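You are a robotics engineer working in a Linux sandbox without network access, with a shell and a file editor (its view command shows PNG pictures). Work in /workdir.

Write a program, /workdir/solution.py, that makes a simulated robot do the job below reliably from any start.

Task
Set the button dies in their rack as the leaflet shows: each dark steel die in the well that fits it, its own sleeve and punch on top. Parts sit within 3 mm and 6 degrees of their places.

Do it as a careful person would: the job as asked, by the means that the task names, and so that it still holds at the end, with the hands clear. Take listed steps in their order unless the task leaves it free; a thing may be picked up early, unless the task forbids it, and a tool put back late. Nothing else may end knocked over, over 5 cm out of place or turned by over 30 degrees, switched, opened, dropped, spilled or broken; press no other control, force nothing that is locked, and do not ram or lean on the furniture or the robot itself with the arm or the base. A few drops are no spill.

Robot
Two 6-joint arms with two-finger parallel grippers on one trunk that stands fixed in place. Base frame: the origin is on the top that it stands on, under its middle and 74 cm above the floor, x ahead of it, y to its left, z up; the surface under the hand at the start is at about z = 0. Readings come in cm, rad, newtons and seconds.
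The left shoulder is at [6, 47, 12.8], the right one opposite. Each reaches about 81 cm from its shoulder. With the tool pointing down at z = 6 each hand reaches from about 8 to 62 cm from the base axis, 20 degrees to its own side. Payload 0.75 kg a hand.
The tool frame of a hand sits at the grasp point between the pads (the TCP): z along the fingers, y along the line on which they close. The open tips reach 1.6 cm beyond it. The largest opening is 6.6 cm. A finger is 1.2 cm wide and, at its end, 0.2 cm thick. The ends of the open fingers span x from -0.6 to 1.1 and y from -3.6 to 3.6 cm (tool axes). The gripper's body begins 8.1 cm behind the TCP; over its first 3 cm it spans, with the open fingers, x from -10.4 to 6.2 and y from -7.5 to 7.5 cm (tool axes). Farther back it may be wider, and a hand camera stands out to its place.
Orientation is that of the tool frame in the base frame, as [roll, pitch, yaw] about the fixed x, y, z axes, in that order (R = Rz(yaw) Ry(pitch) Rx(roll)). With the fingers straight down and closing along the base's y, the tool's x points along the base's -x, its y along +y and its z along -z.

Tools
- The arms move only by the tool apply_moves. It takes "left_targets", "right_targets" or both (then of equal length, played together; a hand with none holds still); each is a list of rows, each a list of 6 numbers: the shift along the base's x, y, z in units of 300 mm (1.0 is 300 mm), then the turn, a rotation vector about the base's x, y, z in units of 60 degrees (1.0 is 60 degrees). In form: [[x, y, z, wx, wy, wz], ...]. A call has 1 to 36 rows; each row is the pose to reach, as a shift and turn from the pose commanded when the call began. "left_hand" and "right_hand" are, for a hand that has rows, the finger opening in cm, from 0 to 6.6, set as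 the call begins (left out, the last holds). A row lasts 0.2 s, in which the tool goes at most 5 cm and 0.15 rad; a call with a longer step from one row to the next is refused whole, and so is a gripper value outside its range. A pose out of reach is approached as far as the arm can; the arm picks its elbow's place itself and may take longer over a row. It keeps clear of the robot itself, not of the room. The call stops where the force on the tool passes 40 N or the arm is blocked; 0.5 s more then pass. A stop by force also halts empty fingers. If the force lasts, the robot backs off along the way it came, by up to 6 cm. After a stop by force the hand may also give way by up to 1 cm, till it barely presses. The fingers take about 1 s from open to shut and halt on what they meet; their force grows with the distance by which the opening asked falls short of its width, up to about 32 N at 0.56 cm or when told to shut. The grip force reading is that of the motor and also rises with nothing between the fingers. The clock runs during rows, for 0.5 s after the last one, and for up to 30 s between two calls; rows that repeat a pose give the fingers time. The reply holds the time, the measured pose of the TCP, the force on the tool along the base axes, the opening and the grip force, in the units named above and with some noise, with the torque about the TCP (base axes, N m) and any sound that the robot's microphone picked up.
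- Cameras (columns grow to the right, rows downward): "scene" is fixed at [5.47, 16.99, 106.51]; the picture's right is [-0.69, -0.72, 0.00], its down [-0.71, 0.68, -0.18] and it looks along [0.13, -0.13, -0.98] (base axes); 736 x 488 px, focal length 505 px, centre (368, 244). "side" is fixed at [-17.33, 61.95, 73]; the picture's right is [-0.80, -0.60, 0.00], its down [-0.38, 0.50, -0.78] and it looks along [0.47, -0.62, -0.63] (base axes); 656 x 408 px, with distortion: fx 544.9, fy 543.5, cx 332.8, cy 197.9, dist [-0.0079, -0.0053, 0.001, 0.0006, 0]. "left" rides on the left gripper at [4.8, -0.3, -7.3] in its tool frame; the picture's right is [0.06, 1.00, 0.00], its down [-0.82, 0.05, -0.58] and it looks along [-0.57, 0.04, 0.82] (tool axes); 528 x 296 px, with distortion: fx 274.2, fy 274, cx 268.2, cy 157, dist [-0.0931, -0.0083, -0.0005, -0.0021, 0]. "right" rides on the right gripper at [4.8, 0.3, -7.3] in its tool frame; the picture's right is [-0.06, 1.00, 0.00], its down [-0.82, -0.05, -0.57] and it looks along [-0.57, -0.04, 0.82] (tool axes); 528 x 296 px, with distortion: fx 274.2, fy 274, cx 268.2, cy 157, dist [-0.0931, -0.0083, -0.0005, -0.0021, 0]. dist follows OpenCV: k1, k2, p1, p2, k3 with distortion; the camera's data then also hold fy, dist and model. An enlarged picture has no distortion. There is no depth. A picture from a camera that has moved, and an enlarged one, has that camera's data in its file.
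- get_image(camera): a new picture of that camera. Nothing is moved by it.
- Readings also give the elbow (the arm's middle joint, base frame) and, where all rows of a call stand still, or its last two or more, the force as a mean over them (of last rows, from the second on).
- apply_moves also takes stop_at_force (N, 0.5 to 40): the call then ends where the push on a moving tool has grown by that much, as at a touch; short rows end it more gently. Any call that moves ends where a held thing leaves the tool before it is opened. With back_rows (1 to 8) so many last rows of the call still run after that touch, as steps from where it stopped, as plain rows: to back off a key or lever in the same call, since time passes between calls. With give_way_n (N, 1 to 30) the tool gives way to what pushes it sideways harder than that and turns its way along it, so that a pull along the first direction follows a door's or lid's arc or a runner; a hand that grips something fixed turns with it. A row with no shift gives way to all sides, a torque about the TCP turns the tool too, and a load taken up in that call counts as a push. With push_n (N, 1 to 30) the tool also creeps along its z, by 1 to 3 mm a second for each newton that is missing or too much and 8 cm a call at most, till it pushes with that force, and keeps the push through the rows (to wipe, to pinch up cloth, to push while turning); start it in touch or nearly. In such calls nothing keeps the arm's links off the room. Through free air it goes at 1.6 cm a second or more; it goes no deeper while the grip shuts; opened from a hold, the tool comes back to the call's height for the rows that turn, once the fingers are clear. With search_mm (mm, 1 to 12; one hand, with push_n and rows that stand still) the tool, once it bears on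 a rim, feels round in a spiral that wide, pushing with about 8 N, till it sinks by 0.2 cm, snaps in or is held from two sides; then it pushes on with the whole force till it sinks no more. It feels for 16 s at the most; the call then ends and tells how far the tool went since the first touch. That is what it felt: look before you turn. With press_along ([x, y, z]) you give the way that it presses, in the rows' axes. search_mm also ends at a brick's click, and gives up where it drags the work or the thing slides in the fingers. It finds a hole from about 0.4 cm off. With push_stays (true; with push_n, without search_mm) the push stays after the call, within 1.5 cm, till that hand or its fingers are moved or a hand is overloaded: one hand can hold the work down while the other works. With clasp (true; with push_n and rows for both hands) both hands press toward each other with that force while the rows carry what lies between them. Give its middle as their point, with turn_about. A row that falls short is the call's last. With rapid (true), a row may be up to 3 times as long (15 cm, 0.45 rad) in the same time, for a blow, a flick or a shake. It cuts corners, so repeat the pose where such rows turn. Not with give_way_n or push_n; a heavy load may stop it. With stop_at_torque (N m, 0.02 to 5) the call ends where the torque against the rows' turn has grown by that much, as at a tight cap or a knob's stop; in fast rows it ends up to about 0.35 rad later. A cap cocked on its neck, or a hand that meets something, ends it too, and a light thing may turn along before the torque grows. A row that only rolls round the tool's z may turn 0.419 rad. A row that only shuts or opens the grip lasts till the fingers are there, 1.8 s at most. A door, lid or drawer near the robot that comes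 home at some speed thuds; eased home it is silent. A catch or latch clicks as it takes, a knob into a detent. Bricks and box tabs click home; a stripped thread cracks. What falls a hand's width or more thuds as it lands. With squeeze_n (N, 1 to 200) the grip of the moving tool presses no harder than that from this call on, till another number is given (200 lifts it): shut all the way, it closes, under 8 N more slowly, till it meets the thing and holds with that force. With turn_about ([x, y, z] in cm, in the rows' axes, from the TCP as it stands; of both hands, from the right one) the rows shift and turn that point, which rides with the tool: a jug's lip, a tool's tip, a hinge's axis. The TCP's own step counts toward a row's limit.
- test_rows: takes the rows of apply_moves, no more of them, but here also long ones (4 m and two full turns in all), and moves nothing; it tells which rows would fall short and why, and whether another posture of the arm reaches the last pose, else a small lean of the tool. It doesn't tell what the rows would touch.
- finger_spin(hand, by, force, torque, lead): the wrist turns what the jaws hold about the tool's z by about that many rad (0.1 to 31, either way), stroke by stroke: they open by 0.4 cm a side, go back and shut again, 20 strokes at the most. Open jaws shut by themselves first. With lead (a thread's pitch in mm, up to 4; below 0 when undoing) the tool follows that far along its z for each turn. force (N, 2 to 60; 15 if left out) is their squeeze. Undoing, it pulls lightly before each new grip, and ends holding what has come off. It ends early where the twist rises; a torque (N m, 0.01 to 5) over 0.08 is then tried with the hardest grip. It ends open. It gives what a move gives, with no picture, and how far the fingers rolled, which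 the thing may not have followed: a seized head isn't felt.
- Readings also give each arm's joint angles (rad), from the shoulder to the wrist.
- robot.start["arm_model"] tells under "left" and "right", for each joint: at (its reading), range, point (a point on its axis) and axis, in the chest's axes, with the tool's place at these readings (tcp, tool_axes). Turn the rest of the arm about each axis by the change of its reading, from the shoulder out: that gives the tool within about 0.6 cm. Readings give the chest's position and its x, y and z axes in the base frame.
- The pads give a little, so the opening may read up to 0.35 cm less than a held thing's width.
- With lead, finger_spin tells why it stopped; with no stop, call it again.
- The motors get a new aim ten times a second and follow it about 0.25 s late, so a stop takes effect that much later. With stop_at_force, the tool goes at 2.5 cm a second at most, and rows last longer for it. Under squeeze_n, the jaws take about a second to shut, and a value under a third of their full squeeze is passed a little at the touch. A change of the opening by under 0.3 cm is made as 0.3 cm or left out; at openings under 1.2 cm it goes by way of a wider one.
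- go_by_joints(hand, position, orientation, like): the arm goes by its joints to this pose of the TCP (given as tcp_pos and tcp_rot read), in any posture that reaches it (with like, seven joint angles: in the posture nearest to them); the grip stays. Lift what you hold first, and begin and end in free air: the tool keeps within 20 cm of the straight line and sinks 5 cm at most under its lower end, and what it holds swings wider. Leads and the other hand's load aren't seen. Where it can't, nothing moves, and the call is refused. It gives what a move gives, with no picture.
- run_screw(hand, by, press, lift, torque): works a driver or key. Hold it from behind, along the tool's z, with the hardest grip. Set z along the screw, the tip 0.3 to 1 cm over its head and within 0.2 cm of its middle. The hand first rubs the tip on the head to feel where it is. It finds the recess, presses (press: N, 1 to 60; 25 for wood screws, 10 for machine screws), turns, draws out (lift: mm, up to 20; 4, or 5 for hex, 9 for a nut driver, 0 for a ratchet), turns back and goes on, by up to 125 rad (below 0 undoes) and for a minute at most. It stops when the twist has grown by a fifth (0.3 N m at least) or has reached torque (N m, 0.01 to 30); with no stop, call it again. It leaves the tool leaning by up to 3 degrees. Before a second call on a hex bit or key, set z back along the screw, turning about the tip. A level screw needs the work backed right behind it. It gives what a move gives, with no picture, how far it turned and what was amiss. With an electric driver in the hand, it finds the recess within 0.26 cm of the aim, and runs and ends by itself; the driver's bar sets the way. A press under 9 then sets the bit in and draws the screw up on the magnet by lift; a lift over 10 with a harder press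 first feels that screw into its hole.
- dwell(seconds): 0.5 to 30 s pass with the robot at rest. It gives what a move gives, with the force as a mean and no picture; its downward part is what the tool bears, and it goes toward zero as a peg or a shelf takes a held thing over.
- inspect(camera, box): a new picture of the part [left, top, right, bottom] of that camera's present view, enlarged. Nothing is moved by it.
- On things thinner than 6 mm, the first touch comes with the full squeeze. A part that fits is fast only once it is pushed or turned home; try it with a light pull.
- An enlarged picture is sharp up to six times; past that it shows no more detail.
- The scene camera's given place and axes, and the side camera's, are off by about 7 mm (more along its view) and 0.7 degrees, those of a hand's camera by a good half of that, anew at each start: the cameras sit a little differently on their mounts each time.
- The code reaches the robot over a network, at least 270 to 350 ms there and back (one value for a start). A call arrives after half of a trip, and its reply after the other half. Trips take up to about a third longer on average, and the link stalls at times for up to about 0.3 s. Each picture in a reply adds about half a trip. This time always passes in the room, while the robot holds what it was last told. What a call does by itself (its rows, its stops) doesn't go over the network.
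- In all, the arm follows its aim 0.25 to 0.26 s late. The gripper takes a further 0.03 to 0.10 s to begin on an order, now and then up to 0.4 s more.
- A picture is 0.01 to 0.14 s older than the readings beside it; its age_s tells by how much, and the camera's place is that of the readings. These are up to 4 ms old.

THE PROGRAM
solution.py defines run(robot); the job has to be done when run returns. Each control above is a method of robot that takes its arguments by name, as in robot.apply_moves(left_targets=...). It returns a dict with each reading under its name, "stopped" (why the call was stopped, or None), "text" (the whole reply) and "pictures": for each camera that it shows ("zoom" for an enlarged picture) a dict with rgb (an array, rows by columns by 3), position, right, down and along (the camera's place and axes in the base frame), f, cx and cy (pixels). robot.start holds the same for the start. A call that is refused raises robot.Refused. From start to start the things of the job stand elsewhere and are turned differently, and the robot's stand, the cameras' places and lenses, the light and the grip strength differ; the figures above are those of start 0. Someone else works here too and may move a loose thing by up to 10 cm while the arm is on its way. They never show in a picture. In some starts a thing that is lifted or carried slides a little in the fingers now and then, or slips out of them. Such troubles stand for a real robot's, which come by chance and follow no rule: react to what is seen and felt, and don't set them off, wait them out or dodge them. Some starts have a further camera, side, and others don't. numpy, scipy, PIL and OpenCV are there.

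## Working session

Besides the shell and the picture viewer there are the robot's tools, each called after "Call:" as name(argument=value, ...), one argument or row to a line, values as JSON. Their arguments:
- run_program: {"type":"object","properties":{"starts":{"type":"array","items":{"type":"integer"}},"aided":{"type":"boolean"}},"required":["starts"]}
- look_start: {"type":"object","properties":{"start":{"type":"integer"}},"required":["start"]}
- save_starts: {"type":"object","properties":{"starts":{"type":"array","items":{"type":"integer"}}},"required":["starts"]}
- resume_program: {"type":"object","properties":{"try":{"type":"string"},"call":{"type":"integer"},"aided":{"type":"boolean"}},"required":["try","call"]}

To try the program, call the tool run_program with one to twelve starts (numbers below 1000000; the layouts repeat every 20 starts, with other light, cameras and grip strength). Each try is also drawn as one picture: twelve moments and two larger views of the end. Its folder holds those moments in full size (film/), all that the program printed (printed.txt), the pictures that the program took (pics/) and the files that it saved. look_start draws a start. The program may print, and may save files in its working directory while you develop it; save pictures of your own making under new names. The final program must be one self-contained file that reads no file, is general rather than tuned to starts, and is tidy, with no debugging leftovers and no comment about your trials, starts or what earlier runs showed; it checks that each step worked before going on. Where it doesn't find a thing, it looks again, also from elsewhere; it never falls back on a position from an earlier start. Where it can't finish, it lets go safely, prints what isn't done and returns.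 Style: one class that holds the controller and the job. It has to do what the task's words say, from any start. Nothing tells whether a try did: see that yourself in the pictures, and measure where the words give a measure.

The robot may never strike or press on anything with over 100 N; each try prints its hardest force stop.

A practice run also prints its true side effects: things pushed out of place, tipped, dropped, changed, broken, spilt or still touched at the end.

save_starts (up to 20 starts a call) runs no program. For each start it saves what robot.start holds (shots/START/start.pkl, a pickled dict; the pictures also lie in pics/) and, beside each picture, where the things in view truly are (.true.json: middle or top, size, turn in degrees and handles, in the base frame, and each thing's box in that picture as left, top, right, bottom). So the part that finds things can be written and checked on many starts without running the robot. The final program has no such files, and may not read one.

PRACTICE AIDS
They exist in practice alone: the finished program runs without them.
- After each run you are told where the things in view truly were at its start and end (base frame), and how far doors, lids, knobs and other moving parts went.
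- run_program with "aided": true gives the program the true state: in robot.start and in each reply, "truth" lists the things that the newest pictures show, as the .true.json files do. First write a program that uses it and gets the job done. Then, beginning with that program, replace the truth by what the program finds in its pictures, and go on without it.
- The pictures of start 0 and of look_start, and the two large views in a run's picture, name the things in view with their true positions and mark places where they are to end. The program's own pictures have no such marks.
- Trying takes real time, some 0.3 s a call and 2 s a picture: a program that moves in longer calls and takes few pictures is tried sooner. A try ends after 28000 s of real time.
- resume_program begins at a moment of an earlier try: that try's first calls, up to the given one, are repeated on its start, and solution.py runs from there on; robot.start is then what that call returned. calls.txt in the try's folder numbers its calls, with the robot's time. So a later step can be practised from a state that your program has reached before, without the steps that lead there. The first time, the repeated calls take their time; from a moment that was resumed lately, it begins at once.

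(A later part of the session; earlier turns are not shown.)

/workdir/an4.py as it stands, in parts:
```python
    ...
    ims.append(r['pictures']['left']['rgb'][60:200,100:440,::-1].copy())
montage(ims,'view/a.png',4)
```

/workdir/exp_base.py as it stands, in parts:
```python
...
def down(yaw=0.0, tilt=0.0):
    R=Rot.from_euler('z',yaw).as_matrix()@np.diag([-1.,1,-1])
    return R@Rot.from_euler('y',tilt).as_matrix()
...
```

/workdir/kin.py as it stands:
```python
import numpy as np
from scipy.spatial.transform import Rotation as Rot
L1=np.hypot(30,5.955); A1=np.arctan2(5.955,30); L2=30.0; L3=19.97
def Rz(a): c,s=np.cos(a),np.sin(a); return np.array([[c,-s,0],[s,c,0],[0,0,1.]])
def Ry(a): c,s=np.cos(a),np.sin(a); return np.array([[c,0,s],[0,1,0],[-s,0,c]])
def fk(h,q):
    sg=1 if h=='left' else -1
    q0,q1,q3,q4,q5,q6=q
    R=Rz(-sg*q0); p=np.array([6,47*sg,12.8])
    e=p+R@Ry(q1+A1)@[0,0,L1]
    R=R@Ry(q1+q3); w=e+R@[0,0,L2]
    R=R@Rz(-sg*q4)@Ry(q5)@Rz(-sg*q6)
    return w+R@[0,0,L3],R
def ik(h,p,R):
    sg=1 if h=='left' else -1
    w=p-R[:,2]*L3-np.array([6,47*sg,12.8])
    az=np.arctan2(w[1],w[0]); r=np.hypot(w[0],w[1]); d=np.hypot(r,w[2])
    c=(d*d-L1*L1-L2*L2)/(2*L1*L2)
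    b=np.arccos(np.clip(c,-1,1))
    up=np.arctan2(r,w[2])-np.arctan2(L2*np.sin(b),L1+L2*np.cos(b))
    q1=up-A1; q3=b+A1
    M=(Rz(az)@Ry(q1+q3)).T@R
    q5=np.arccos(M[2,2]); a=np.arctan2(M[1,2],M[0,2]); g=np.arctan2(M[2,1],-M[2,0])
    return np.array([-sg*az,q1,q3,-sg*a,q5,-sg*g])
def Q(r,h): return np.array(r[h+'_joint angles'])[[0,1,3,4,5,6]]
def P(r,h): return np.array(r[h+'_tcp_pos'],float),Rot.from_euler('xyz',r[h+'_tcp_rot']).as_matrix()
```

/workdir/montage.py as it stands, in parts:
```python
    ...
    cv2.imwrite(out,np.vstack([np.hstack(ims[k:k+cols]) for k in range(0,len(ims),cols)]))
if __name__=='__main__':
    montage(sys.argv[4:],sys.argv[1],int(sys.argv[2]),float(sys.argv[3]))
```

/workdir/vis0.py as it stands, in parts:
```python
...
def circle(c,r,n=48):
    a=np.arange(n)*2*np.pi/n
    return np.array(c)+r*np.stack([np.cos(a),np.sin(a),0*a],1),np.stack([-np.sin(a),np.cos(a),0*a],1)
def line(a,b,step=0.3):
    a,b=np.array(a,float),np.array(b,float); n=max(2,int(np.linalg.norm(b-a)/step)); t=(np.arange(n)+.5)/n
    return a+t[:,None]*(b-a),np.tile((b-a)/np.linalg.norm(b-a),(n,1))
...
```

Call:
run_program(
  starts=[1,2,5],
)

```text
start 1: the program ran to its end; ended at 365 s after 266 calls; force stops 0; side effects: none; picture: runs/006_start1/film.png
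truly, at the start (base frame, cm): tiny button die middle [22.8, 15.5, 2.9], turned 86.0 degrees; tiny die sleeve middle [21.8, 11.1, 2.4], turned -168.0 degrees; tiny die punch middle [23.1, 1.6, 2.6], turned 106.0 degrees; small button die middle [45.0, -29.8, 1.6], turned 92.0 degrees; small die sleeve middle [26.5, 27.2, 2.4], turned -178.0 degrees; small die punch middle [38.1, -22.3, 2.6], turned 159.0 degrees; medium button die middle [20.6, 23.6, 2.9], turned 5.0 degrees; medium die sleeve middle [32.0, -36.1, 2.4], turned -176.0 degrees; medium die punch middle [31.0, 15.5, 2.6], turned 97.0 degrees; large button die middle [40.4, 1.5, 2.9], turned 178.0 degrees; large die sleeve middle [31.5, -28.5, 2.4], turned -107.0 degrees; large die punch middle [37.6, 32.7, 2.6], turned -164.0 degrees; giant button die middle [21.0, -19.4, 2.9], turned -152.0 degrees; giant die sleeve middle [29.4, 33.2, 2.4], turned 107.0 degrees; giant die punch middle [40.7, -36.0, 2.6], turned 88.0 degrees; die rack middle [30.0, -2.0, 2.3], turned -90.0 degrees
truly, at the end (base frame, cm): tiny button die middle [22.8, 15.5, 2.9], turned 86.0 degrees; tiny die sleeve middle [21.8, 11.1, 2.4], turned -168.0 degrees; tiny die punch middle [23.1, 1.6, 2.6], turned 106.0 degrees; small button die middle [45.0, -29.8, 1.6], turned 92.0 degrees; small die sleeve middle [26.5, 27.2, 2.4], turned -178.0 degrees; small die punch middle [38.1, -22.3, 2.6], turned 159.0 degrees; medium button die middle [20.6, 23.6, 2.9], turned 5.0 degrees; medium die sleeve middle [32.0, -36.1, 2.4], turned -176.0 degrees; medium die punch middle [31.0, 15.5, 2.6], turned 97.0 degrees; large button die middle [40.4, 1.5, 2.9], turned 178.0 degrees; large die sleeve middle [31.5, -28.5, 2.4], turned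 -107.0 degrees; large die punch middle [37.6, 32.7, 2.6], turned -164.0 degrees; giant button die middle [21.0, -19.4, 2.9], turned -152.0 degrees; giant die sleeve middle [29.4, 33.2, 2.4], turned 107.0 degrees; giant die punch middle [40.7, -36.0, 2.6], turned 88.0 degrees; die rack middle [30.0, -2.0, 2.3], turned -90.0 degrees

start 2: the program ran to its end; ended at 350 s after 266 calls; force stops 0; side effects: none; picture: runs/006_start2/film.png
truly, at the start (base frame, cm): tiny button die middle [42.0, 17.3, 2.9], turned -116.0 degrees; tiny die sleeve middle [22.1, 11.6, 2.4], turned 27.0 degrees; tiny die punch middle [25.1, -18.5, 2.6], turned 110.0 degrees; small button die middle [45.9, -29.5, 1.5], turned 93.0 degrees; small die sleeve middle [21.0, 41.6, 1.6], turned -5.0 degrees; small die punch middle [21.1, 16.9, 2.6], turned 45.0 degrees; medium button die middle [27.8, 34.7, 2.9], turned -52.0 degrees; medium die sleeve middle [33.4, -29.6, 2.4], turned 136.0 degrees; medium die punch middle [39.4, -6.4, 2.6], turned 69.0 degrees; large button die middle [41.9, 5.3, 2.9], turned 96.0 degrees; large die sleeve middle [20.2, -5.1, 2.4], turned -98.0 degrees; large die punch middle [33.9, 36.0, 2.6], turned -74.0 degrees; giant button die middle [31.4, -16.0, 2.9], turned 81.0 degrees; giant die sleeve middle [22.4, 25.8, 2.4], turned -35.0 degrees; giant die punch middle [20.1, -27.5, 2.6], turned 84.0 degrees; die rack middle [30.0, 3.0, 2.3], turned -90.0 degrees
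truly, at the end (base frame, cm): tiny button die middle [42.0, 17.3, 2.9], turned -116.0 degrees; tiny die sleeve middle [22.1, 11.6, 2.4], turned 27.0 degrees; tiny die punch middle [25.1, -18.5, 2.6], turned 110.0 degrees; small button die middle [45.9, -29.5, 1.5], turned 93.0 degrees; small die sleeve middle [21.0, 41.6, 1.6], turned -5.0 degrees; small die punch middle [21.1, 16.9, 2.6], turned 45.0 degrees; medium button die middle [27.8, 34.7, 2.9], turned -52.0 degrees; medium die sleeve middle [33.4, -29.6, 2.4], turned 136.0 degrees; medium die punch middle [39.4, -6.4, 2.6], turned 69.0 degrees; large button die middle [41.9, 5.3, 2.9], turned 96.0 degrees; large die sleeve middle [20.2, -5.1, 2.4], turned -98.0 degrees; large die punch middle [33.9, 36.0, 2.6], turned -74.0 degrees; giant button die middle [31.4, -16.0, 2.9], turned 81.0 degrees; giant die sleeve middle [22.4, 25.8, 2.4], turned -35.0 degrees; giant die punch middle [20.1, -27.5, 2.6], turned 84.0 degrees; die rack middle [30.0, 3.0, 2.3], turned -90.0 degrees

start 5: the program ran to its end; ended at 368 s after 266 calls; force stops 0; side effects: none; picture: runs/006_start5/film.png
truly, at the start (base frame, cm): tiny button die middle [44.4, 10.2, 2.9], turned -167.0 degrees; tiny die sleeve middle [26.0, 2.2, 2.4], turned 71.0 degrees; tiny die punch middle [46.9, -9.2, 2.6], turned 31.0 degrees; small button die middle [44.7, -32.8, 2.9], turned 101.0 degrees; small die sleeve middle [44.7, 17.9, 2.4], turned 28.0 degrees; small die punch middle [37.8, -27.2, 2.6], turned 112.0 degrees; medium button die middle [38.3, 19.8, 2.9], turned 164.0 degrees; medium die sleeve middle [25.6, -31.2, 2.4], turned -91.0 degrees; medium die punch middle [26.8, -7.6, 2.6], turned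 -40.0 degrees; large button die middle [44.7, 2.9, 2.9], turned -174.0 degrees; large die sleeve middle [29.0, -40.1, 2.4], turned -26.0 degrees; large die punch middle [47.5, 32.2, 1.8], turned 178.0 degrees; giant button die middle [32.0, -27.7, 2.9], turned -100.0 degrees; giant die sleeve middle [27.7, 15.7, 2.4], turned -97.0 degrees; giant die punch middle [47.2, -39.6, 2.6], turned -149.0 degrees; die rack middle [35.0, -7.0, 2.3], turned -90.0 degrees
truly, at the end (base frame, cm): tiny button die middle [44.4, 10.2, 2.9], turned -167.0 degrees; tiny die sleeve middle [26.0, 2.2, 2.4], turned 71.0 degrees; tiny die punch middle [46.9, -9.2, 2.6], turned 31.0 degrees; small button die middle [44.7, -32.8, 2.9], turned 101.0 degrees; small die sleeve middle [44.7, 17.9, 2.4], turned 28.0 degrees; small die punch middle [37.8, -27.2, 2.6], turned 112.0 degrees; medium button die middle [38.3, 19.8, 2.9], turned 164.0 degrees; medium die sleeve middle [25.6, -31.2, 2.4], turned -91.0 degrees; medium die punch middle [26.8, -7.6, 2.6], turned -40.0 degrees; large button die middle [44.7, 2.9, 2.9], turned -174.0 degrees; large die sleeve middle [29.0, -40.1, 2.4], turned -26.0 degrees; large die punch middle [47.5, 32.2, 1.8], turned 178.0 degrees; giant button die middle [32.0, -27.7, 2.9], turned -100.0 degrees; giant die sleeve middle [27.7, 15.7, 2.4], turned -97.0 degrees; giant die punch middle [47.2, -39.6, 2.6], turned -149.0 degrees; die rack middle [35.0, -7.0, 2.3], turned -90.0 degrees
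```

```bash
cd /workdir; ls runs
```

```text
002_start6
003_start13
004_start0
005_start7
006_start1
006_start2
006_start5
```

```bash
cd /workdir; ls -l --time-style=full-iso runs/006*/log.pkl runs/006*/solution.py; cat > an5.py <<'EOF'
import pickle,numpy as np,cv2
from kin import *
np.set_printoptions(precision=1,suppress=True,linewidth=200)
def jac(h,q):
    p,R=fk(h,q); J=np.zeros((6,6))
    for j in range(6):
        p2,R2=fk(h,q+1e-5*np.eye(6)[j]); J[:3,j]=(p2-p)/1e-5/100; J[3:,j]=Rot.from_matrix(R2@R.T).as_rotvec()/1e-5
    return J
def load(s,h):
    log=pickle.load(open(f'runs/006_start{s}/log.pkl','rb'))[1:]
    qc=np.array([ik(h,*l[0][h]) for l in log]); qm=np.array([ik(h,*P(l[1],h)) for l in log]); qr=np.array([Q(l[1],h) for l in log])
    tau=np.array([jac(h,q).T@np.r_[l[1][h+'_force'],l[1][h+'_ft_torque']] for q,l in zip(qm,log)])
    return qc,qm,qr,tau,log
def scatter(x,y,xr,yr,title,c=None):
    im=np.full((260,260,3),255,np.uint8); cv2.line(im,(130,0),(130,260),(200,200,200)); cv2.line(im,(0,130),(260,130),(200,200,200))
    for i,(a,b) in enumerate(zip(x,y)): cv2.circle(im,(int(130+np.clip(a/xr,-1,1)*128),int(130-np.clip(b/yr,-1,1)*128)),2,(200,0,0) if c is None or not c[i] else (0,0,255),-1)
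    cv2.putText(im,title,(3,12),0,0.4,(0,0,0)); cv2.rectangle(im,(0,0),(259,259),(0,0,0)); return im
if __name__=='__main__':
  rows=[]
  for s,h in ((1,'left'),(2,'right'),(5,'left')):
    qc,qm,qr,tau,log=load(s,h)
    print('ik-vs-read',1000*(qm-qr).mean(0),1000*(qm-qr).std(0))
    e=1000*(qm-qc); dq=1000*np.diff(qm,axis=0); 
    rows.append(np.hstack([scatter(dq[:,j],e[1:,j],40,40,f'{s}{h} j{j} dq vs err') for j in range(6)]))
    rows.append(np.hstack([scatter(e[:,j],tau[:,j],40,[3,3,3,1,1,.3][j],f'{s}{h} j{j} err vs tau') for j in range(6)]))
  cv2.imwrite('view/a.png',np.vstack(rows))
EOF
python3 an5.py
```

```text
-rw-r--r-- 1 agent agent 3383018 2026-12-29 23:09:41.685406111 +0000 runs/006_start1/log.pkl
-rw-r--r-- 1 agent agent    3549 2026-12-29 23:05:27.327000810 +0000 runs/006_start1/solution.py
-rw-r--r-- 1 agent agent 3383060 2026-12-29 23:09:25.528696314 +0000 runs/006_start2/log.pkl
-rw-r--r-- 1 agent agent    3549 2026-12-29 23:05:28.040753840 +0000 runs/006_start2/solution.py
-rw-r--r-- 1 agent agent 3383236 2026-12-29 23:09:30.576696527 +0000 runs/006_start5/log.pkl
-rw-r--r-- 1 agent agent    3549 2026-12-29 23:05:26.737653718 +0000 runs/006_start5/solution.py
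ik-vs-read [-0.  -0.2  0.4 -0.1 -0.8  0.9] [0.8 0.9 1.1 1.1 1.1 1. ]
ik-vs-read [ 0.1 -0.3  0.3  0.1 -0.9  0.9] [0.8 0.9 1.  0.9 1.1 1.1]
ik-vs-read [ 0.  -0.2  0.3 -0.1 -0.7  0.8] [0.7 0.8 1.1 1.  1.1 1. ]
```

View /workdir/view/a.png

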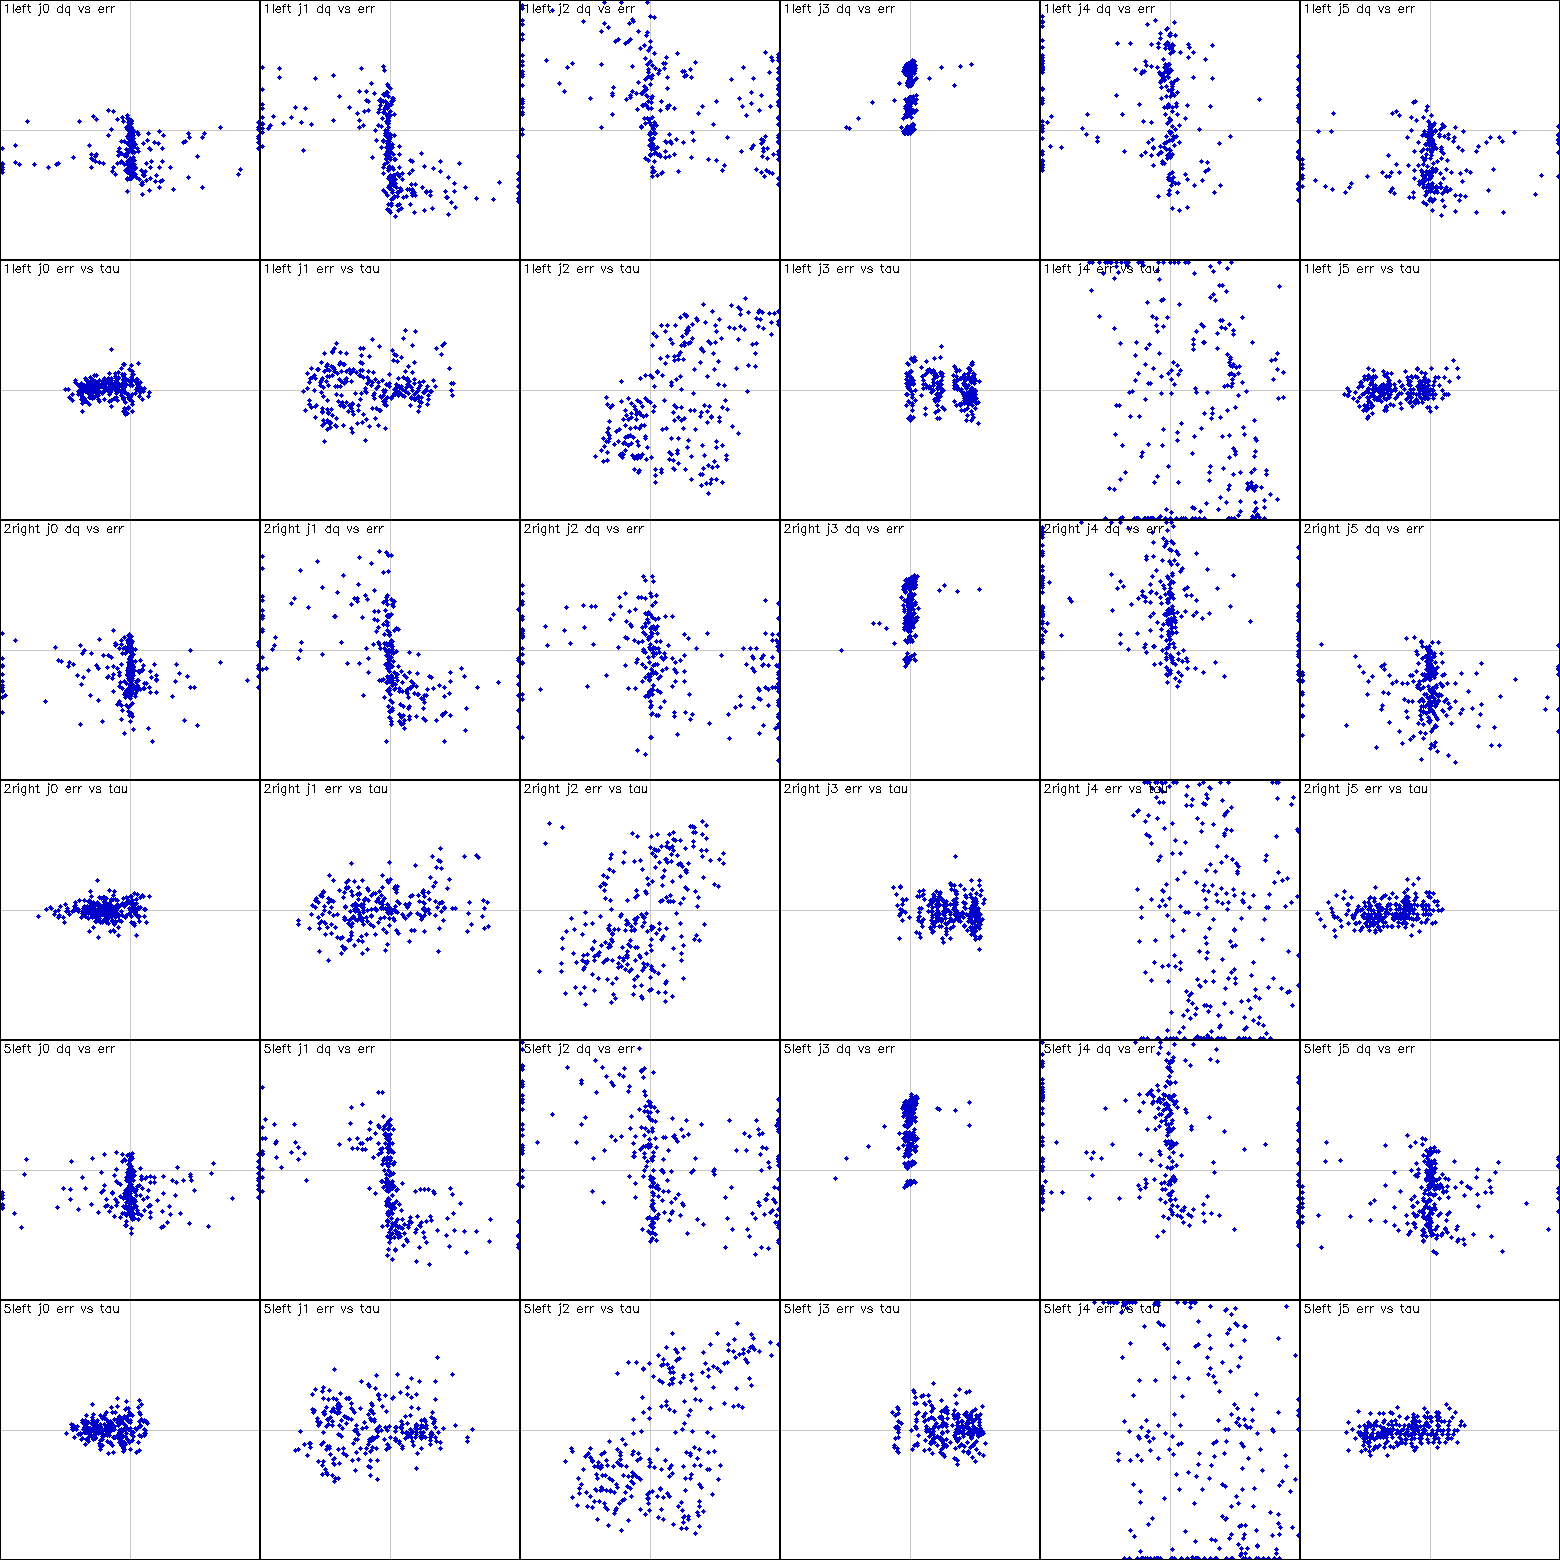

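```bash
cd /workdir; cat > an6.py <<'EOF'
from an5 import *
from exp_base import down
from scipy.optimize import least_squares
np.set_printoptions(precision=2,suppress=True,linewidth=200)
rows=[]
def play(qc,q0,h,b):
    tgt=qc+b
    return np.clip(q0,tgt-h,tgt+h)
for s,h in ((1,'left'),(2,'right'),(5,'left'),(1,'right'),(2,'left'),(5,'right')):
    qc,qm,qr,tau,log=load(s,h)
    R0=P(pickle.load(open(f'runs/006_start{s}/log.pkl','rb'))[0][1],h)[1]
    def QC(x): return np.array([ik(h,l[0][h][0]+x[:3],l[0][h][1]@Rot.from_rotvec(x[3:6]).as_matrix()) for l in log])
    def res(x):
        qc=QC(x); return 1000*np.r_[(play(qc[1:],qm[:-1],x[6:12]/1000,x[12:18]/1000)-qm[1:]).ravel(),x[12:18]/1000*0.3]
    o=least_squares(res,np.r_[np.zeros(6),4,12,8,4,6,4,np.zeros(6)],loss='soft_l1',f_scale=2,x_scale=np.r_[[.1]*3,[.003]*3,[1]*12])
    x=o.x; print(s,h,'dp',x[:3],'drot',1000*x[3:6],'to down',1000*Rot.from_matrix(R0.T@down(0)).as_rotvec(),'h',x[6:12],'b',x[12:],'rms',res(x)[:-6].reshape(-1,6).std(0))
    qc=QC(x)
    e=1000*(qm-qc); dq=1000*np.diff(qm,axis=0); 
    if len(rows)<6:
      rows.append(np.hstack([scatter(dq[:,j],e[1:,j],40,30,f'{s}{h} j{j} dq vs err') for j in range(6)]))
      rows.append(np.hstack([scatter(1000*(qc[1:,j]-qm[:-1,j]),dq[:,j],40,40,f'{s}{h} j{j} lead vs dq') for j in range(6)]))
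cv2.imwrite('view/a.png',np.vstack(rows))
EOF
python3 an6.py
```

```text
1 left dp [-0.26  0.13  0.77] drot [14.7  -9.85  2.17] to down [11.61 -7.97 -4.64] h [ 3.11 13.11  7.16  2.78  5.44  3.14] b [-2.66 18.28  5.73 -0.49 -2.81  0.  ] rms [1.31 3.36 3.05 1.02 2.85 1.75]
2 right dp [-0.02  0.06  1.17] drot [-18.69 -10.58  -1.19] to down [-11.61  -7.98   3.64] h [ 3.82 12.65  7.35  1.94  4.9   4.29] b [  0.13  17.01  17.27  -2.4  -13.31   0.  ] rms [2.4  3.92 3.64 0.9  3.33 2.79]
5 left dp [-0.3   0.1   0.74] drot [ 16.2  -10.24   0.75] to down [13.61 -6.96 -5.64] h [ 2.85 12.58  8.69  3.57  4.34  4.58] b [-2.87 19.7   0.32  0.34  1.43 -0.  ] rms [1.59 3.53 3.7  1.1  3.02 2.46]
1 right dp [-0.1  -0.05  0.72] drot [-12.53 -11.76  -1.64] to down [-10.61  -8.98   4.64] h [ 3.37 12.99  8.17  1.54  3.87  3.79] b [-1.25 19.22  6.64  0.31 -3.23 -0.  ] rms [1.7  3.64 2.97 0.86 2.67 2.66]
2 left dp [-0.27  0.01  0.56] drot [ 15.08 -11.69   3.04] to down [12.61 -8.97 -4.65] h [ 3.43 13.23  8.35  3.98  4.    4.91] b [-3.95 20.99 -0.8   0.83  3.59 -0.  ] rms [2.14 4.26 4.91 0.9  3.5  3.04]
5 right dp [-0.15 -0.05  0.54] drot [-12.   -11.2   -1.22] to down [-11.61 -10.98   3.66] h [ 2.94 13.57  8.94  1.74  3.75  4.42] b [-1.95 18.3   3.81  0.2  -0.48 -0.  ] rms [2.05 4.14 3.15 0.96 3.14 2.56]
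```

View /workdir/view/a.png

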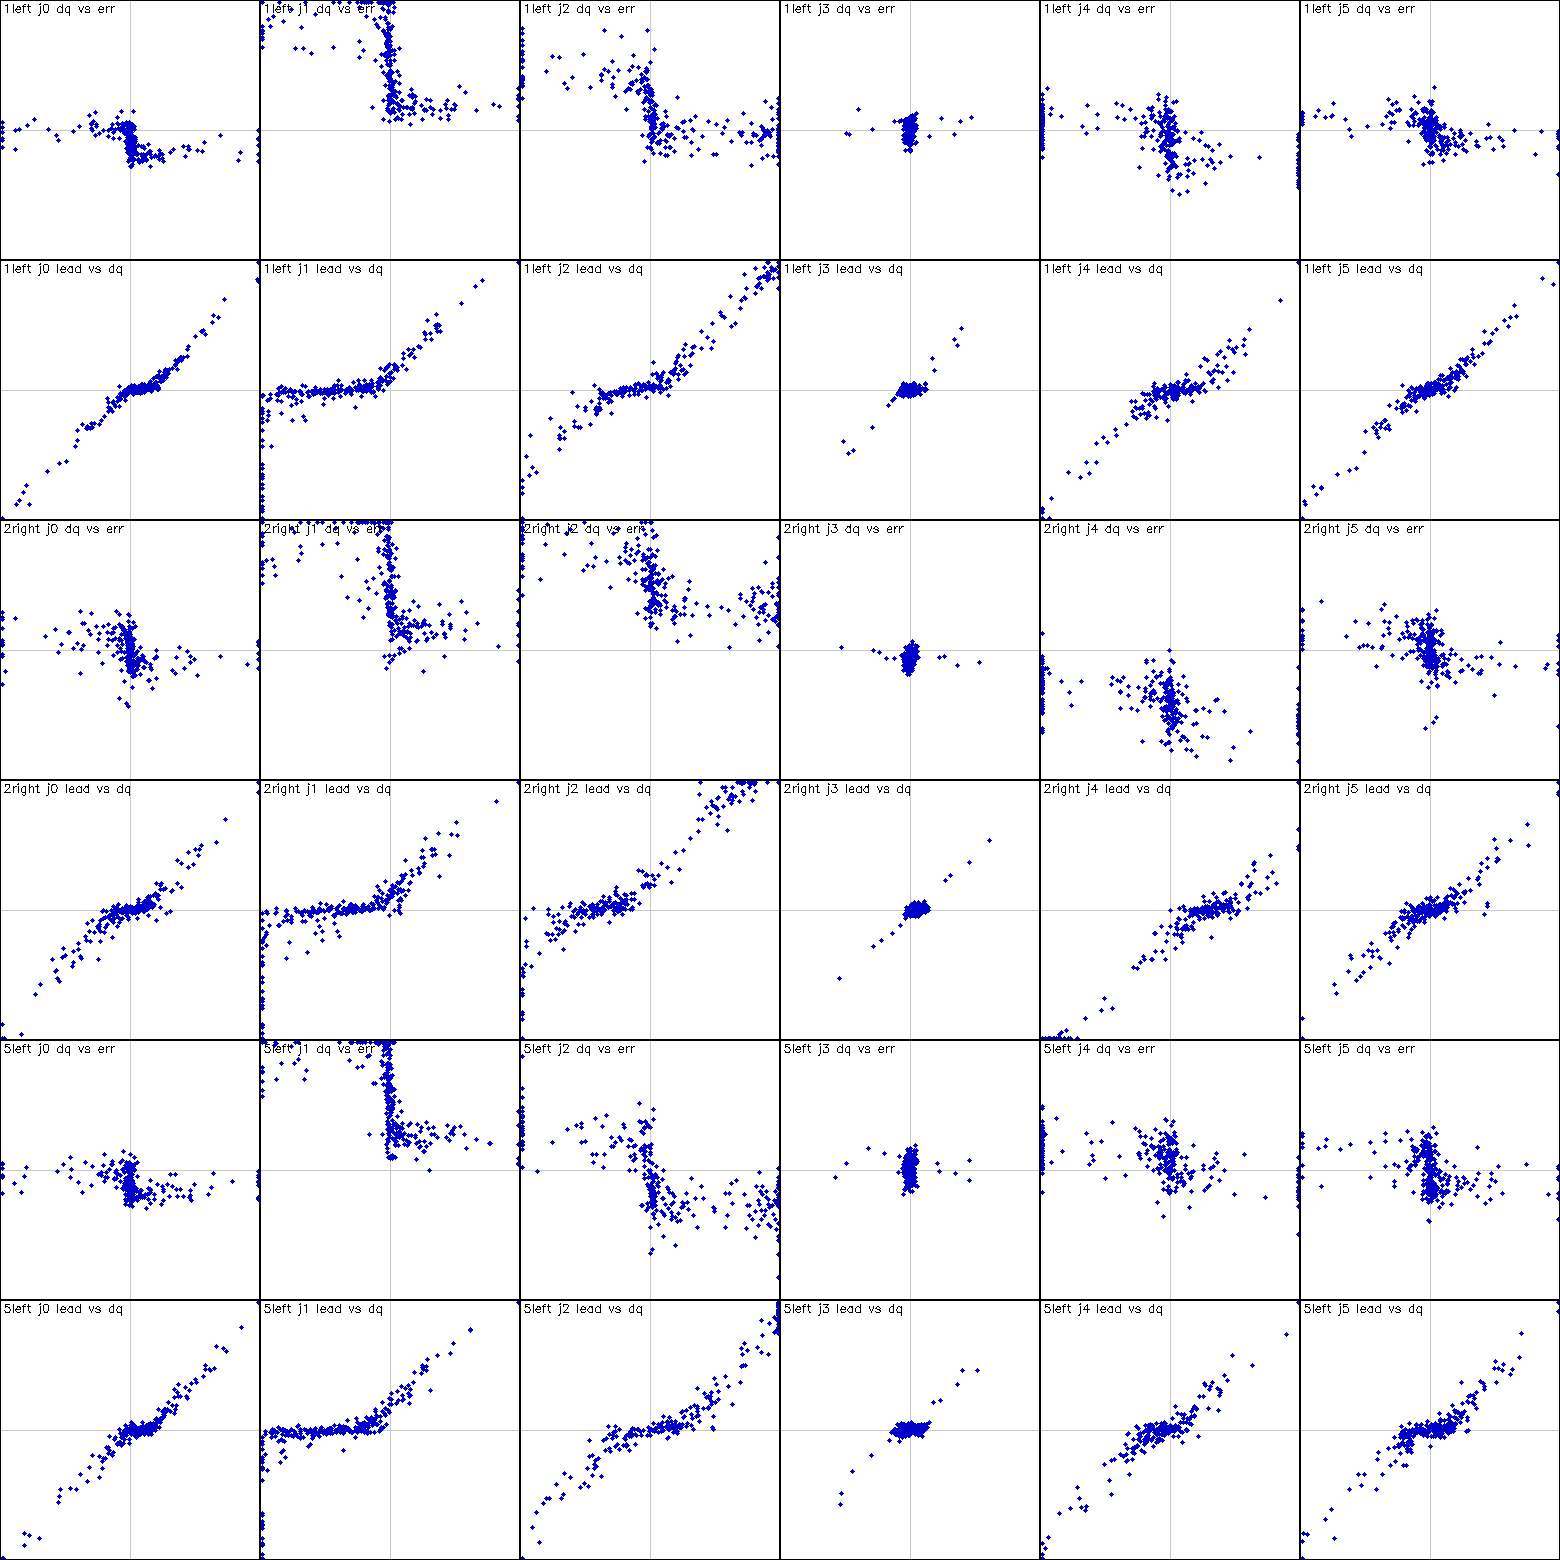

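```bash
cd /workdir; cat > exp2.py <<'EOF'
import numpy as np, cv2, pickle, time
from scipy.spatial.transform import Rotation as Rot
L1=np.hypot(30,5.955); A1=np.arctan2(5.955,30); L2=30.0; L3=19.97
def Rz(a): c,s=np.cos(a),np.sin(a); return np.array([[c,-s,0],[s,c,0],[0,0,1.]])
def Ry(a): c,s=np.cos(a),np.sin(a); return np.array([[c,0,s],[0,1,0],[-s,0,c]])
def fk(h,q):
    sg=1 if h=='left' else -1
    q0,q1,q3,q4,q5,q6=q
    R=Rz(-sg*q0); p=np.array([6,47*sg,12.8])
    e=p+R@Ry(q1+A1)@[0,0,L1]
    R=R@Ry(q1+q3); w=e+R@[0,0,L2]
    R=R@Rz(-sg*q4)@Ry(q5)@Rz(-sg*q6)
    return w+R@[0,0,L3],R
def ik(h,p,R):
    sg=1 if h=='left' else -1
    w=p-R[:,2]*L3-np.array([6,47*sg,12.8])
    az=np.arctan2(w[1],w[0]); r=np.hypot(w[0],w[1]); d=np.hypot(r,w[2])
    c=(d*d-L1*L1-L2*L2)/(2*L1*L2)
    b=np.arccos(np.clip(c,-1,1))
    up=np.arctan2(r,w[2])-np.arctan2(L2*np.sin(b),L1+L2*np.cos(b))
    q1=up-A1; q3=b+A1
    M=(Rz(az)@Ry(q1+q3)).T@R
    q5=np.arccos(M[2,2]); a=np.arctan2(M[1,2],M[0,2]); g=np.arctan2(M[2,1],-M[2,0])
    return np.array([-sg*az,q1,q3,-sg*a,q5,-sg*g])
def down(yaw=0.0, tilt=0.0):
    return Rz(yaw)@np.diag([-1.,1,-1])@Ry(tilt)
def rv(R): return Rot.from_matrix(R).as_rotvec()
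def ex(w): return Rot.from_rotvec(w).as_matrix()
H=np.array([3.2,13,8,2.5,4.3,4])/1000
np.set_printoptions(precision=2,suppress=True,linewidth=200)
class X:
    def __init__(s,robot):
        s.robot=robot; s.r=robot.start; s.log=[('start',robot.start)]
        s.cmd={h:(s.pose(h)[0],down(0)) for h in('left','right')}; s.b={h:np.zeros(6) for h in s.cmd}; s.truth=None
    def pose(s,h):
        return np.array(s.r[h+'_tcp_pos'],float),Rot.from_euler('xyz',s.r[h+'_tcp_rot']).as_matrix()
    def call(s,tag,name,**k):
        r=getattr(s.robot,name)(**k)
        if 'left_tcp_pos' in r: s.r=r
        if r.get('truth'): s.truth={t['name']:t for t in r['truth']}
        s.log.append((tag,r)); return r
    def go(s,h,p,R,step=3.0,hold=0,show=True,**k):
        p=np.array(p,float); p0,R0=s.pose(h); q0=ik(h,p0,R0); pc,Rc=s.cmd[h]
        lead=np.clip((ik(h,pc,Rc)+s.b[h]-q0)/H,-1,1); w=rv(R@R0.T)
        n=int(max(1,np.ceil(np.linalg.norm(p-p0)/step),np.ceil(np.linalg.norm(w)/0.1)))
        rows=[]; qp=q0
        for i in range(1,n+1):
            q=ik(h,p0+(p-p0)*i/n,ex(w*i/n)@R0); lead=np.clip(lead+(q-qp)/0.0013,-1,1); qp=q
            c=fk(h,q-s.b[h]+H*lead); rows.append([float(v) for v in np.r_[(c[0]-pc)/30,rv(c[1]@Rc.T)/(np.pi/3)]])
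        r=s.call('go','apply_moves',**{h+'_targets':rows+rows[-1:]*hold},**k)
        s.cmd[h]=c; p1,R1=s.pose(h); q1=ik(h,p1,R1)
        if r['stopped']: s.cmd[h]=(p1,R1); s.b[h]*=0
        else:
            e=q1-ik(h,*c); moved=(np.abs(q1-q0)>0.003)&(np.abs(lead)>0.99)&(np.sign(q1-q0)==np.sign(lead))
            s.b[h]=np.where(moved,s.b[h]+0.7*(e+H*lead-s.b[h]),np.clip(s.b[h],e-H,e+H))
        r['aim']=(p,R); r['hand']=h; r['cmd']=c
        if show: print(h,r['time_s'],p1,'d',p-p0,'err',p1-p,np.degrees(rv(R1@R.T)),'b',1000*s.b[h],r[h+'_force'],r[h+'_width'],r[h+'_grip_force'],r['stopped'] or '')
        return r
    def grip(s,h,w,n=2,**k):
        r=s.call('grip','apply_moves',**{h+'_targets':[[0]*6]*n,h+'_hand':w},**k); print('grip',r[h+'_width'],r[h+'_grip_force'],s.pose(h)[0],r[h+'_force'],r['stopped'])
    def pic(s,c,tag='pic'): return s.call(tag,'get_image',camera=c)
    def zoom(s,c,box,tag='zoom'):
        r=s.call(tag,'inspect',camera=c,box=[int(b) for b in box]); r['cam']=c; return r
    def zoom_at(s,c,pic,P,z,tag='zoom'):
        d=np.array(P)-pic['position']; u=pic['cx']+pic['f']*(d@pic['right'])/(d@pic['along']); v=pic['cy']+pic['f']*(d@pic['down'])/(d@pic['along'])
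        H,W=pic['rgb'].shape[:2]; w,h=W/z/2,H/z/2
        u=np.clip(u,w,W-w);v=np.clip(v,h,H-h)
        return s.zoom(c,[u-w,v-h,u+w,v+h],tag)
    def save(s): pickle.dump(s.log,open('log.pkl','wb'))
EOF
cat exp2.py > solution.py; cat >> solution.py <<'EOF'
def run(robot):
    x=X(robot); rng=np.random.default_rng(0)
    T={t['name']:np.array(t['centre']) for t in robot.start['truth']}; C=T['die rack']
    for h,o,sg in(('left','right',1),('right','left',-1)):
        x.go(o,[30,-45*sg,25],down(0))
        x.go(h,[C[0],C[1]+sg*8,14],down(0))
        for w in (6.6,3,0.8):
            x.grip(h,w); x.zoom(h,[130,40,400,190],'finger')
        x.zoom(h,[0,0,528,296],'fingerwide')
        x.grip(h,6.6)
        for i,(dy,z,yaw,tilt) in enumerate([(8,12,0,0),(8,8,0,0),(2,12,0,0),(12,12,0,0),(8,12,-.8,0),(8,12,-1.57,0),(12,9,-1.57,0),(3,9,-1.57,0),(14,16,-1.57,0.3),(16,10,-1.57,-0.5),(8,12,-2.3,0),(8,12,-.4,0.4),(8,12,.8,0),(6,12,1.57,0),(8,12,0,0)]):
            p=np.array([C[0]+0.7,C[1]+sg*dy,z]); R=down(sg*yaw,tilt)
            x.go(h,p,R); x.go(h,p,R); x.go(h,p,R)
            x.zoom(h,[40,0,488,250],'rack')
            if tilt==0 and i%2==0:
                for k in range(3):
                    p=p-[0,0,0.5]; x.go(h,p,R,step=0.25)
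                x.zoom(h,[40,0,488,250],'rack')
    x.save()
EOF
```

```text
(no output)
```

Call:
run_program(
  starts=[0,7],
  aided=true,
)

```text
start 0: the program ran to its end; ended at 243 s after 196 calls; force stops 0; side effects: none; picture: runs/007_start0/film.png
truly, at the start (base frame, cm): tiny button die middle [28.2, 15.7, 2.9], turned 60.0 degrees; tiny die sleeve middle [21.0, -1.6, 2.4], turned -63.0 degrees; tiny die punch middle [41.9, -23.5, 2.6], turned 84.0 degrees; small button die middle [31.0, -29.9, 2.9], turned -74.0 degrees; small die sleeve middle [27.7, 28.6, 2.4], turned 61.0 degrees; small die punch middle [37.3, -22.3, 2.6], turned -116.0 degrees; medium button die middle [21.2, 29.1, 2.9], turned -15.0 degrees; medium die sleeve middle [31.8, -35.5, 2.4], turned -69.0 degrees; medium die punch middle [41.9, 15.0, 2.6], turned -105.0 degrees; large button die middle [22.3, 16.8, 2.9], turned -168.0 degrees; large die sleeve middle [22.9, -27.8, 2.4], turned 113.0 degrees; large die punch middle [37.1, 38.0, 1.8], turned 176.0 degrees; giant button die middle [30.0, -21.4, 2.9], turned -90.0 degrees; giant die sleeve middle [34.2, 22.2, 2.4], turned -15.0 degrees; giant die punch middle [20.7, -19.7, 2.6], turned 87.0 degrees; die rack middle [30.0, -2.0, 2.3], turned -90.0 degrees
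truly, at the end (base frame, cm): tiny button die middle [28.2, 15.7, 2.9], turned 60.0 degrees; tiny die sleeve middle [21.0, -1.6, 2.4], turned -63.0 degrees; tiny die punch middle [41.9, -23.5, 2.6], turned 84.0 degrees; small button die middle [31.0, -29.9, 2.9], turned -74.0 degrees; small die sleeve middle [27.7, 28.6, 2.4], turned 61.0 degrees; small die punch middle [37.3, -22.3, 2.6], turned -116.0 degrees; medium button die middle [21.2, 29.1, 2.9], turned -15.0 degrees; medium die sleeve middle [31.8, -35.5, 2.4], turned -69.0 degrees; medium die punch middle [41.9, 15.0, 2.6], turned -105.0 degrees; large button die middle [22.3, 16.8, 2.9], turned -168.0 degrees; large die sleeve middle [22.9, -27.8, 2.4], turned 113.0 degrees; large die punch middle [37.1, 38.0, 1.8], turned 176.0 degrees; giant button die middle [30.0, -21.4, 2.9], turned -90.0 degrees; giant die sleeve middle [34.2, 22.2, 2.4], turned -15.0 degrees; giant die punch middle [20.7, -19.7, 2.6], turned 87.0 degrees; die rack middle [30.0, -2.0, 2.3], turned -90.0 degrees
 -1.6] 6.58 0.1 
right 219.0 [30.69 -9.84 12.25] d [-0.01  0.02  0.03] err [-0.01  0.16  0.25] [ 0.1  -0.27 -0.03] b [ 3.44 12.12 -5.91 -3.13 18.95  3.18] [3.5, 6.1, 0.5] 6.58 0.1 
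right 220.0 [ 30.77 -10.01  12.06] d [ 0.01 -0.16 -0.25] err [ 0.07 -0.01  0.06] [ 0.06 -0.23 -0.03] b [ 3.29 12.12 -5.72 -5.92 17.66  3.92] [3.8, 4.5, 0.6] 6.58 0.1 
right 221.1 [ 30.65 -10.01  12.02] d [-0.07  0.01 -0.06] err [-0.05 -0.01  0.02] [0.14 0.1  0.02] b [ 3.29 12.12 -5.72 -3.87 17.66  3.92] [0.5, 1.0, 0.0] 6.58 0.0 
right 223.2 [ 30.79 -10.13  11.54] d [ 0.05  0.01 -0.52] err [ 0.09 -0.13  0.04] [-0.1  -0.23 -0.09] b [ 3.29 10.22 -3.76 -6.94 17.11  3.92] [0.1, -0.5, 0.8] 6.58 0.1 
right 224.6 [ 30.61 -10.06  11.1 ] d [-0.09  0.13 -0.54] err [-0.09 -0.06  0.1 ] [0.11 0.06 0.14] b [ 3.29  5.41 -1.   -5.61 17.02  3.92] [-0.8, -0.1, 2.3] 6.58 0.1 
right 226.1 [30.67 -9.98 10.39] d [ 0.09  0.06 -0.6 ] err [-0.03  0.02 -0.11] [0.02 0.15 0.14] b [ 3.29  6.67 -0.27 -3.99 15.83  0.61] [0.5, 0.0, 1.4] 6.58 0.0 
right 229.0 [30.74 -7.97 11.94] d [0.03 1.98 1.61] err [ 0.04  0.03 -0.06] [-0.63 -0.09  0.14] b [ 5.21 12.16 -7.47 -9.16 23.45  1.9 ] [-2.1, -1.8, 0.5] 6.58 0.1 
right 230.0 [30.82 -7.98 11.98] d [-0.04 -0.03  0.06] err [ 0.12  0.02 -0.02] [ 0.    0.26 -0.38] b [  2.66  15.38 -12.08  -6.38  26.55   2.25] [4.4, 6.2, 0.2] 6.58 0.1 
right 231.1 [30.73 -8.   12.03] d [-0.12 -0.02  0.02] err [0.03 0.   0.03] [ 0.17 -0.21  0.37] b [ 2.7  13.48 -9.78 -7.38 23.04 -1.98] [3.0, 5.4, 0.2] 6.58 0.0 
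right 235.6 [ 30.64 -10.03  12.03] d [-0.03 -2.   -0.03] err [-0.06 -0.03  0.03] [ 0.55  0.11 -0.21] b [ 1.03  8.79 -3.33 -3.35 16.46 -2.38] [2.8, 6.5, 0.2] 6.58 0.1 
right 236.7 [ 30.64 -10.11  11.97] d [ 0.06  0.03 -0.03] err [-0.06 -0.11 -0.03] [0.38 0.11 0.09] b [-1.63  2.06  7.98  2.17  7.53 -2.38] [-3.9, -4.1, -0.3] 6.58 0.0 
right 237.8 [30.68 -9.97 12.07] d [0.06 0.11 0.03] err [-0.02  0.03  0.07] [-0.32 -0.    0.32] b [-0.12  4.13  3.14 -0.08 13.55 -5.07] [-3.5, -4.4, -1.2] 6.58 0.1 
right 239.8 [ 30.71 -10.01  11.46] d [ 0.02 -0.03 -0.57] err [ 0.01 -0.01 -0.04] [-0.09  0.23 -0.26] b [-0.12  5.93  1.34  1.7  16.02 -3.3 ] [-0.3, 2.0, 1.3] 6.58 0.1 
right 241.2 [ 30.73 -10.    10.91] d [-0.01  0.01 -0.46] err [ 0.03  0.   -0.09] [ 0.09 -0.23  0.09] b [-0.12  5.    4.54 -0.08 11.   -3.3 ] [-0.7, -0.3, 1.0] 6.58 0.1 
right 242.4 [30.6  -9.94 10.54] d [-0.03  0.   -0.41] err [-0.1   0.06  0.04] [ 0.21 -0.11  0.32] b [-0.12  1.79  7.03 -0.08  7.88 -3.3 ] [0.1, 0.5, 1.7] 6.58 0.0

start 7: the program ran to its end; ended at 238 s after 196 calls; force stops 0; side effects: none; picture: runs/007_start7/film.png
truly, at the start (base frame, cm): tiny button die middle [25.7, 18.5, 2.9], turned 148.0 degrees; tiny die sleeve middle [32.6, 8.8, 2.4], turned 34.0 degrees; tiny die punch middle [17.8, -19.7, 2.6], turned -160.0 degrees; small button die middle [34.5, -27.0, 2.9], turned 178.0 degrees; small die sleeve middle [13.7, 36.3, 1.6], turned 2.0 degrees; small die punch middle [35.4, -12.4, 2.6], turned -173.0 degrees; medium button die middle [23.8, 36.8, 1.8], turned 176.0 degrees; medium die sleeve middle [17.5, -29.2, 2.4], turned 45.0 degrees; medium die punch middle [17.1, 8.6, 2.6], turned 2.0 degrees; large button die middle [34.3, -2.0, 2.9], turned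 -90.0 degrees; large die sleeve middle [23.5, -36.2, 2.4], turned 90.0 degrees; large die punch middle [16.3, 23.0, 2.6], turned -132.0 degrees; giant button die middle [25.0, -21.4, 2.9], turned -90.0 degrees; giant die sleeve middle [35.6, 21.7, 2.4], turned -123.0 degrees; giant die punch middle [33.0, -35.0, 2.6], turned -90.0 degrees; die rack middle [25.0, -2.0, 2.3], turned -90.0 degrees
truly, at the end (base frame, cm): tiny button die middle [25.7, 18.5, 2.9], turned 148.0 degrees; tiny die sleeve middle [32.6, 8.8, 2.4], turned 34.0 degrees; tiny die punch middle [17.8, -19.7, 2.6], turned -160.0 degrees; small button die middle [34.5, -27.0, 2.9], turned 178.0 degrees; small die sleeve middle [13.7, 36.3, 1.6], turned 2.0 degrees; small die punch middle [35.4, -12.4, 2.6], turned -173.0 degrees; medium button die middle [23.8, 36.8, 1.8], turned 176.0 degrees; medium die sleeve middle [17.5, -29.2, 2.4], turned 45.0 degrees; medium die punch middle [17.1, 8.6, 2.6], turned 2.0 degrees; large button die middle [34.3, -2.0, 2.9], turned -90.0 degrees; large die sleeve middle [23.5, -36.2, 2.4], turned 90.0 degrees; large die punch middle [16.3, 23.0, 2.6], turned -132.0 degrees; giant button die middle [25.0, -21.4, 2.9], turned -90.0 degrees; giant die sleeve middle [35.6, 21.7, 2.4], turned -123.0 degrees; giant die punch middle [33.0, -35.0, 2.6], turned -90.0 degrees; die rack middle [25.0, -2.0, 2.3], turned -90.0 degrees
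.55 0.1 
right 214.7 [ 25.61 -10.12  12.22] d [-0.08 -0.01 -0.1 ] err [-0.09 -0.12  0.22] [ 0.43 -0.27  0.54] b [-0.71  9.23 -7.71 -0.55 17.33 -6.15] [2.8, 5.7, 0.8] 6.55 0.0 
right 215.9 [ 25.62 -10.13  11.84] d [ 0.09  0.12 -0.22] err [-0.08 -0.13 -0.16] [-0.27 -0.13 -0.09] b [-0.71  8.26 -0.12 -1.5  15.13 -2.56] [-2.6, -4.5, -1.0] 6.55 0.1 
right 217.0 [ 25.64 -10.01  11.95] d [0.08 0.13 0.16] err [-0.06 -0.01 -0.05] [-0.27  0.11  0.42] b [ 0.7   9.98 -1.4  -1.89 18.18 -6.65] [-2.3, -4.3, -1.8] 6.55 0.1 
right 218.7 [25.82 -9.93 11.61] d [ 0.06  0.01 -0.45] err [0.12 0.07 0.11] [ 0.23 -0.07 -0.26] b [-0.78  9.98 -4.21 -1.89 18.08 -5.09] [0.6, 1.3, 2.8] 6.55 0.1 
right 220.1 [25.65 -9.86 10.99] d [-0.12 -0.07 -0.61] err [-0.05  0.14 -0.01] [ 0.1  -0.19  0.02] b [-0.78 10.89 -5.3  -1.89 16.08 -1.67] [0.3, 1.7, 1.7] 6.55 0.1 
right 221.5 [25.61 -9.93 10.66] d [ 0.05 -0.14 -0.49] err [-0.09  0.07  0.16] [ 0.1  -0.19  0.14] b [ 2.88  7.86 -6.11 -4.06 16.84  0.28] [0.1, 0.8, 2.4] 6.55 0.0 
right 224.5 [25.63 -7.99 11.95] d [0.09 1.93 1.34] err [-0.07  0.01 -0.05] [-0.52  0.2   0.25] b [  4.23  12.05 -11.2   -4.97  24.49  -1.28] [-1.7, -5.6, -1.2] 6.55 0.0 
right 225.6 [25.83 -7.94 12.07] d [ 0.07 -0.01  0.05] err [0.13 0.06 0.07] [ 0.11 -0.02 -0.26] b [  4.23  13.29 -16.29  -4.97  25.44   0.24] [3.2, 7.3, 0.1] 6.55 0.2 
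right 226.6 [25.73 -8.13 11.96] d [-0.13 -0.06 -0.07] err [ 0.03 -0.13 -0.04] [0.11 0.02 0.02] b [  1.69  10.48 -11.09  -4.97  21.93   0.24] [2.7, 6.4, 0.7] 6.55 0.0 
right 231.1 [ 25.74 -10.02  11.98] d [-0.03 -1.87  0.04] err [ 0.04 -0.02 -0.02] [0.32 0.   0.09] b [ 0.06  8.45 -7.65 -2.2  17.07 -3.06] [2.2, 6.4, 0.4] 6.55 0.0 
right 232.2 [ 25.65 -10.07  11.91] d [-0.04  0.02  0.02] err [-0.05 -0.07 -0.09] [-0.21  0.17  0.09] b [-0.12  9.18 -6.51 -1.21 18.41 -5.12] [-2.4, -6.3, -2.6] 6.55 0.1 
right 233.2 [25.68 -9.92 11.92] d [0.05 0.07 0.09] err [-0.02  0.08 -0.08] [ 0.09 -0.11  0.09] b [-0.12  9.18 -5.49 -1.21 18.41 -5.12] [-0.2, -0.7, -1.2] 6.55 0.2 
right 234.8 [25.84 -9.88 11.5 ] d [ 0.02 -0.08 -0.42] err [0.14 0.12 0.  ] [ 0.32 -0.23 -0.09] b [-0.12  9.97 -6.64 -1.21 14.   -5.12] [0.3, 0.8, 2.4] 6.55 0.1 
right 236.2 [ 25.76 -10.01  11.  ] d [-0.14 -0.12 -0.5 ] err [ 0.06 -0.01  0.  ] [-0.09  0.11 -0.21] b [-0.12 11.43 -8.78 -1.21 16.32 -5.12] [-0.4, 1.0, 1.6] 6.55 0.2 
right 237.6 [ 25.62 -10.08  10.5 ] d [-0.06  0.01 -0.5 ] err [-0.08 -0.08  0.  ] [-0.21 -0.11  0.09] b [ 1.58  9.44 -6.72 -1.73 17.22 -3.08] [1.5, 1.0, 2.4] 6.55 0.0
```

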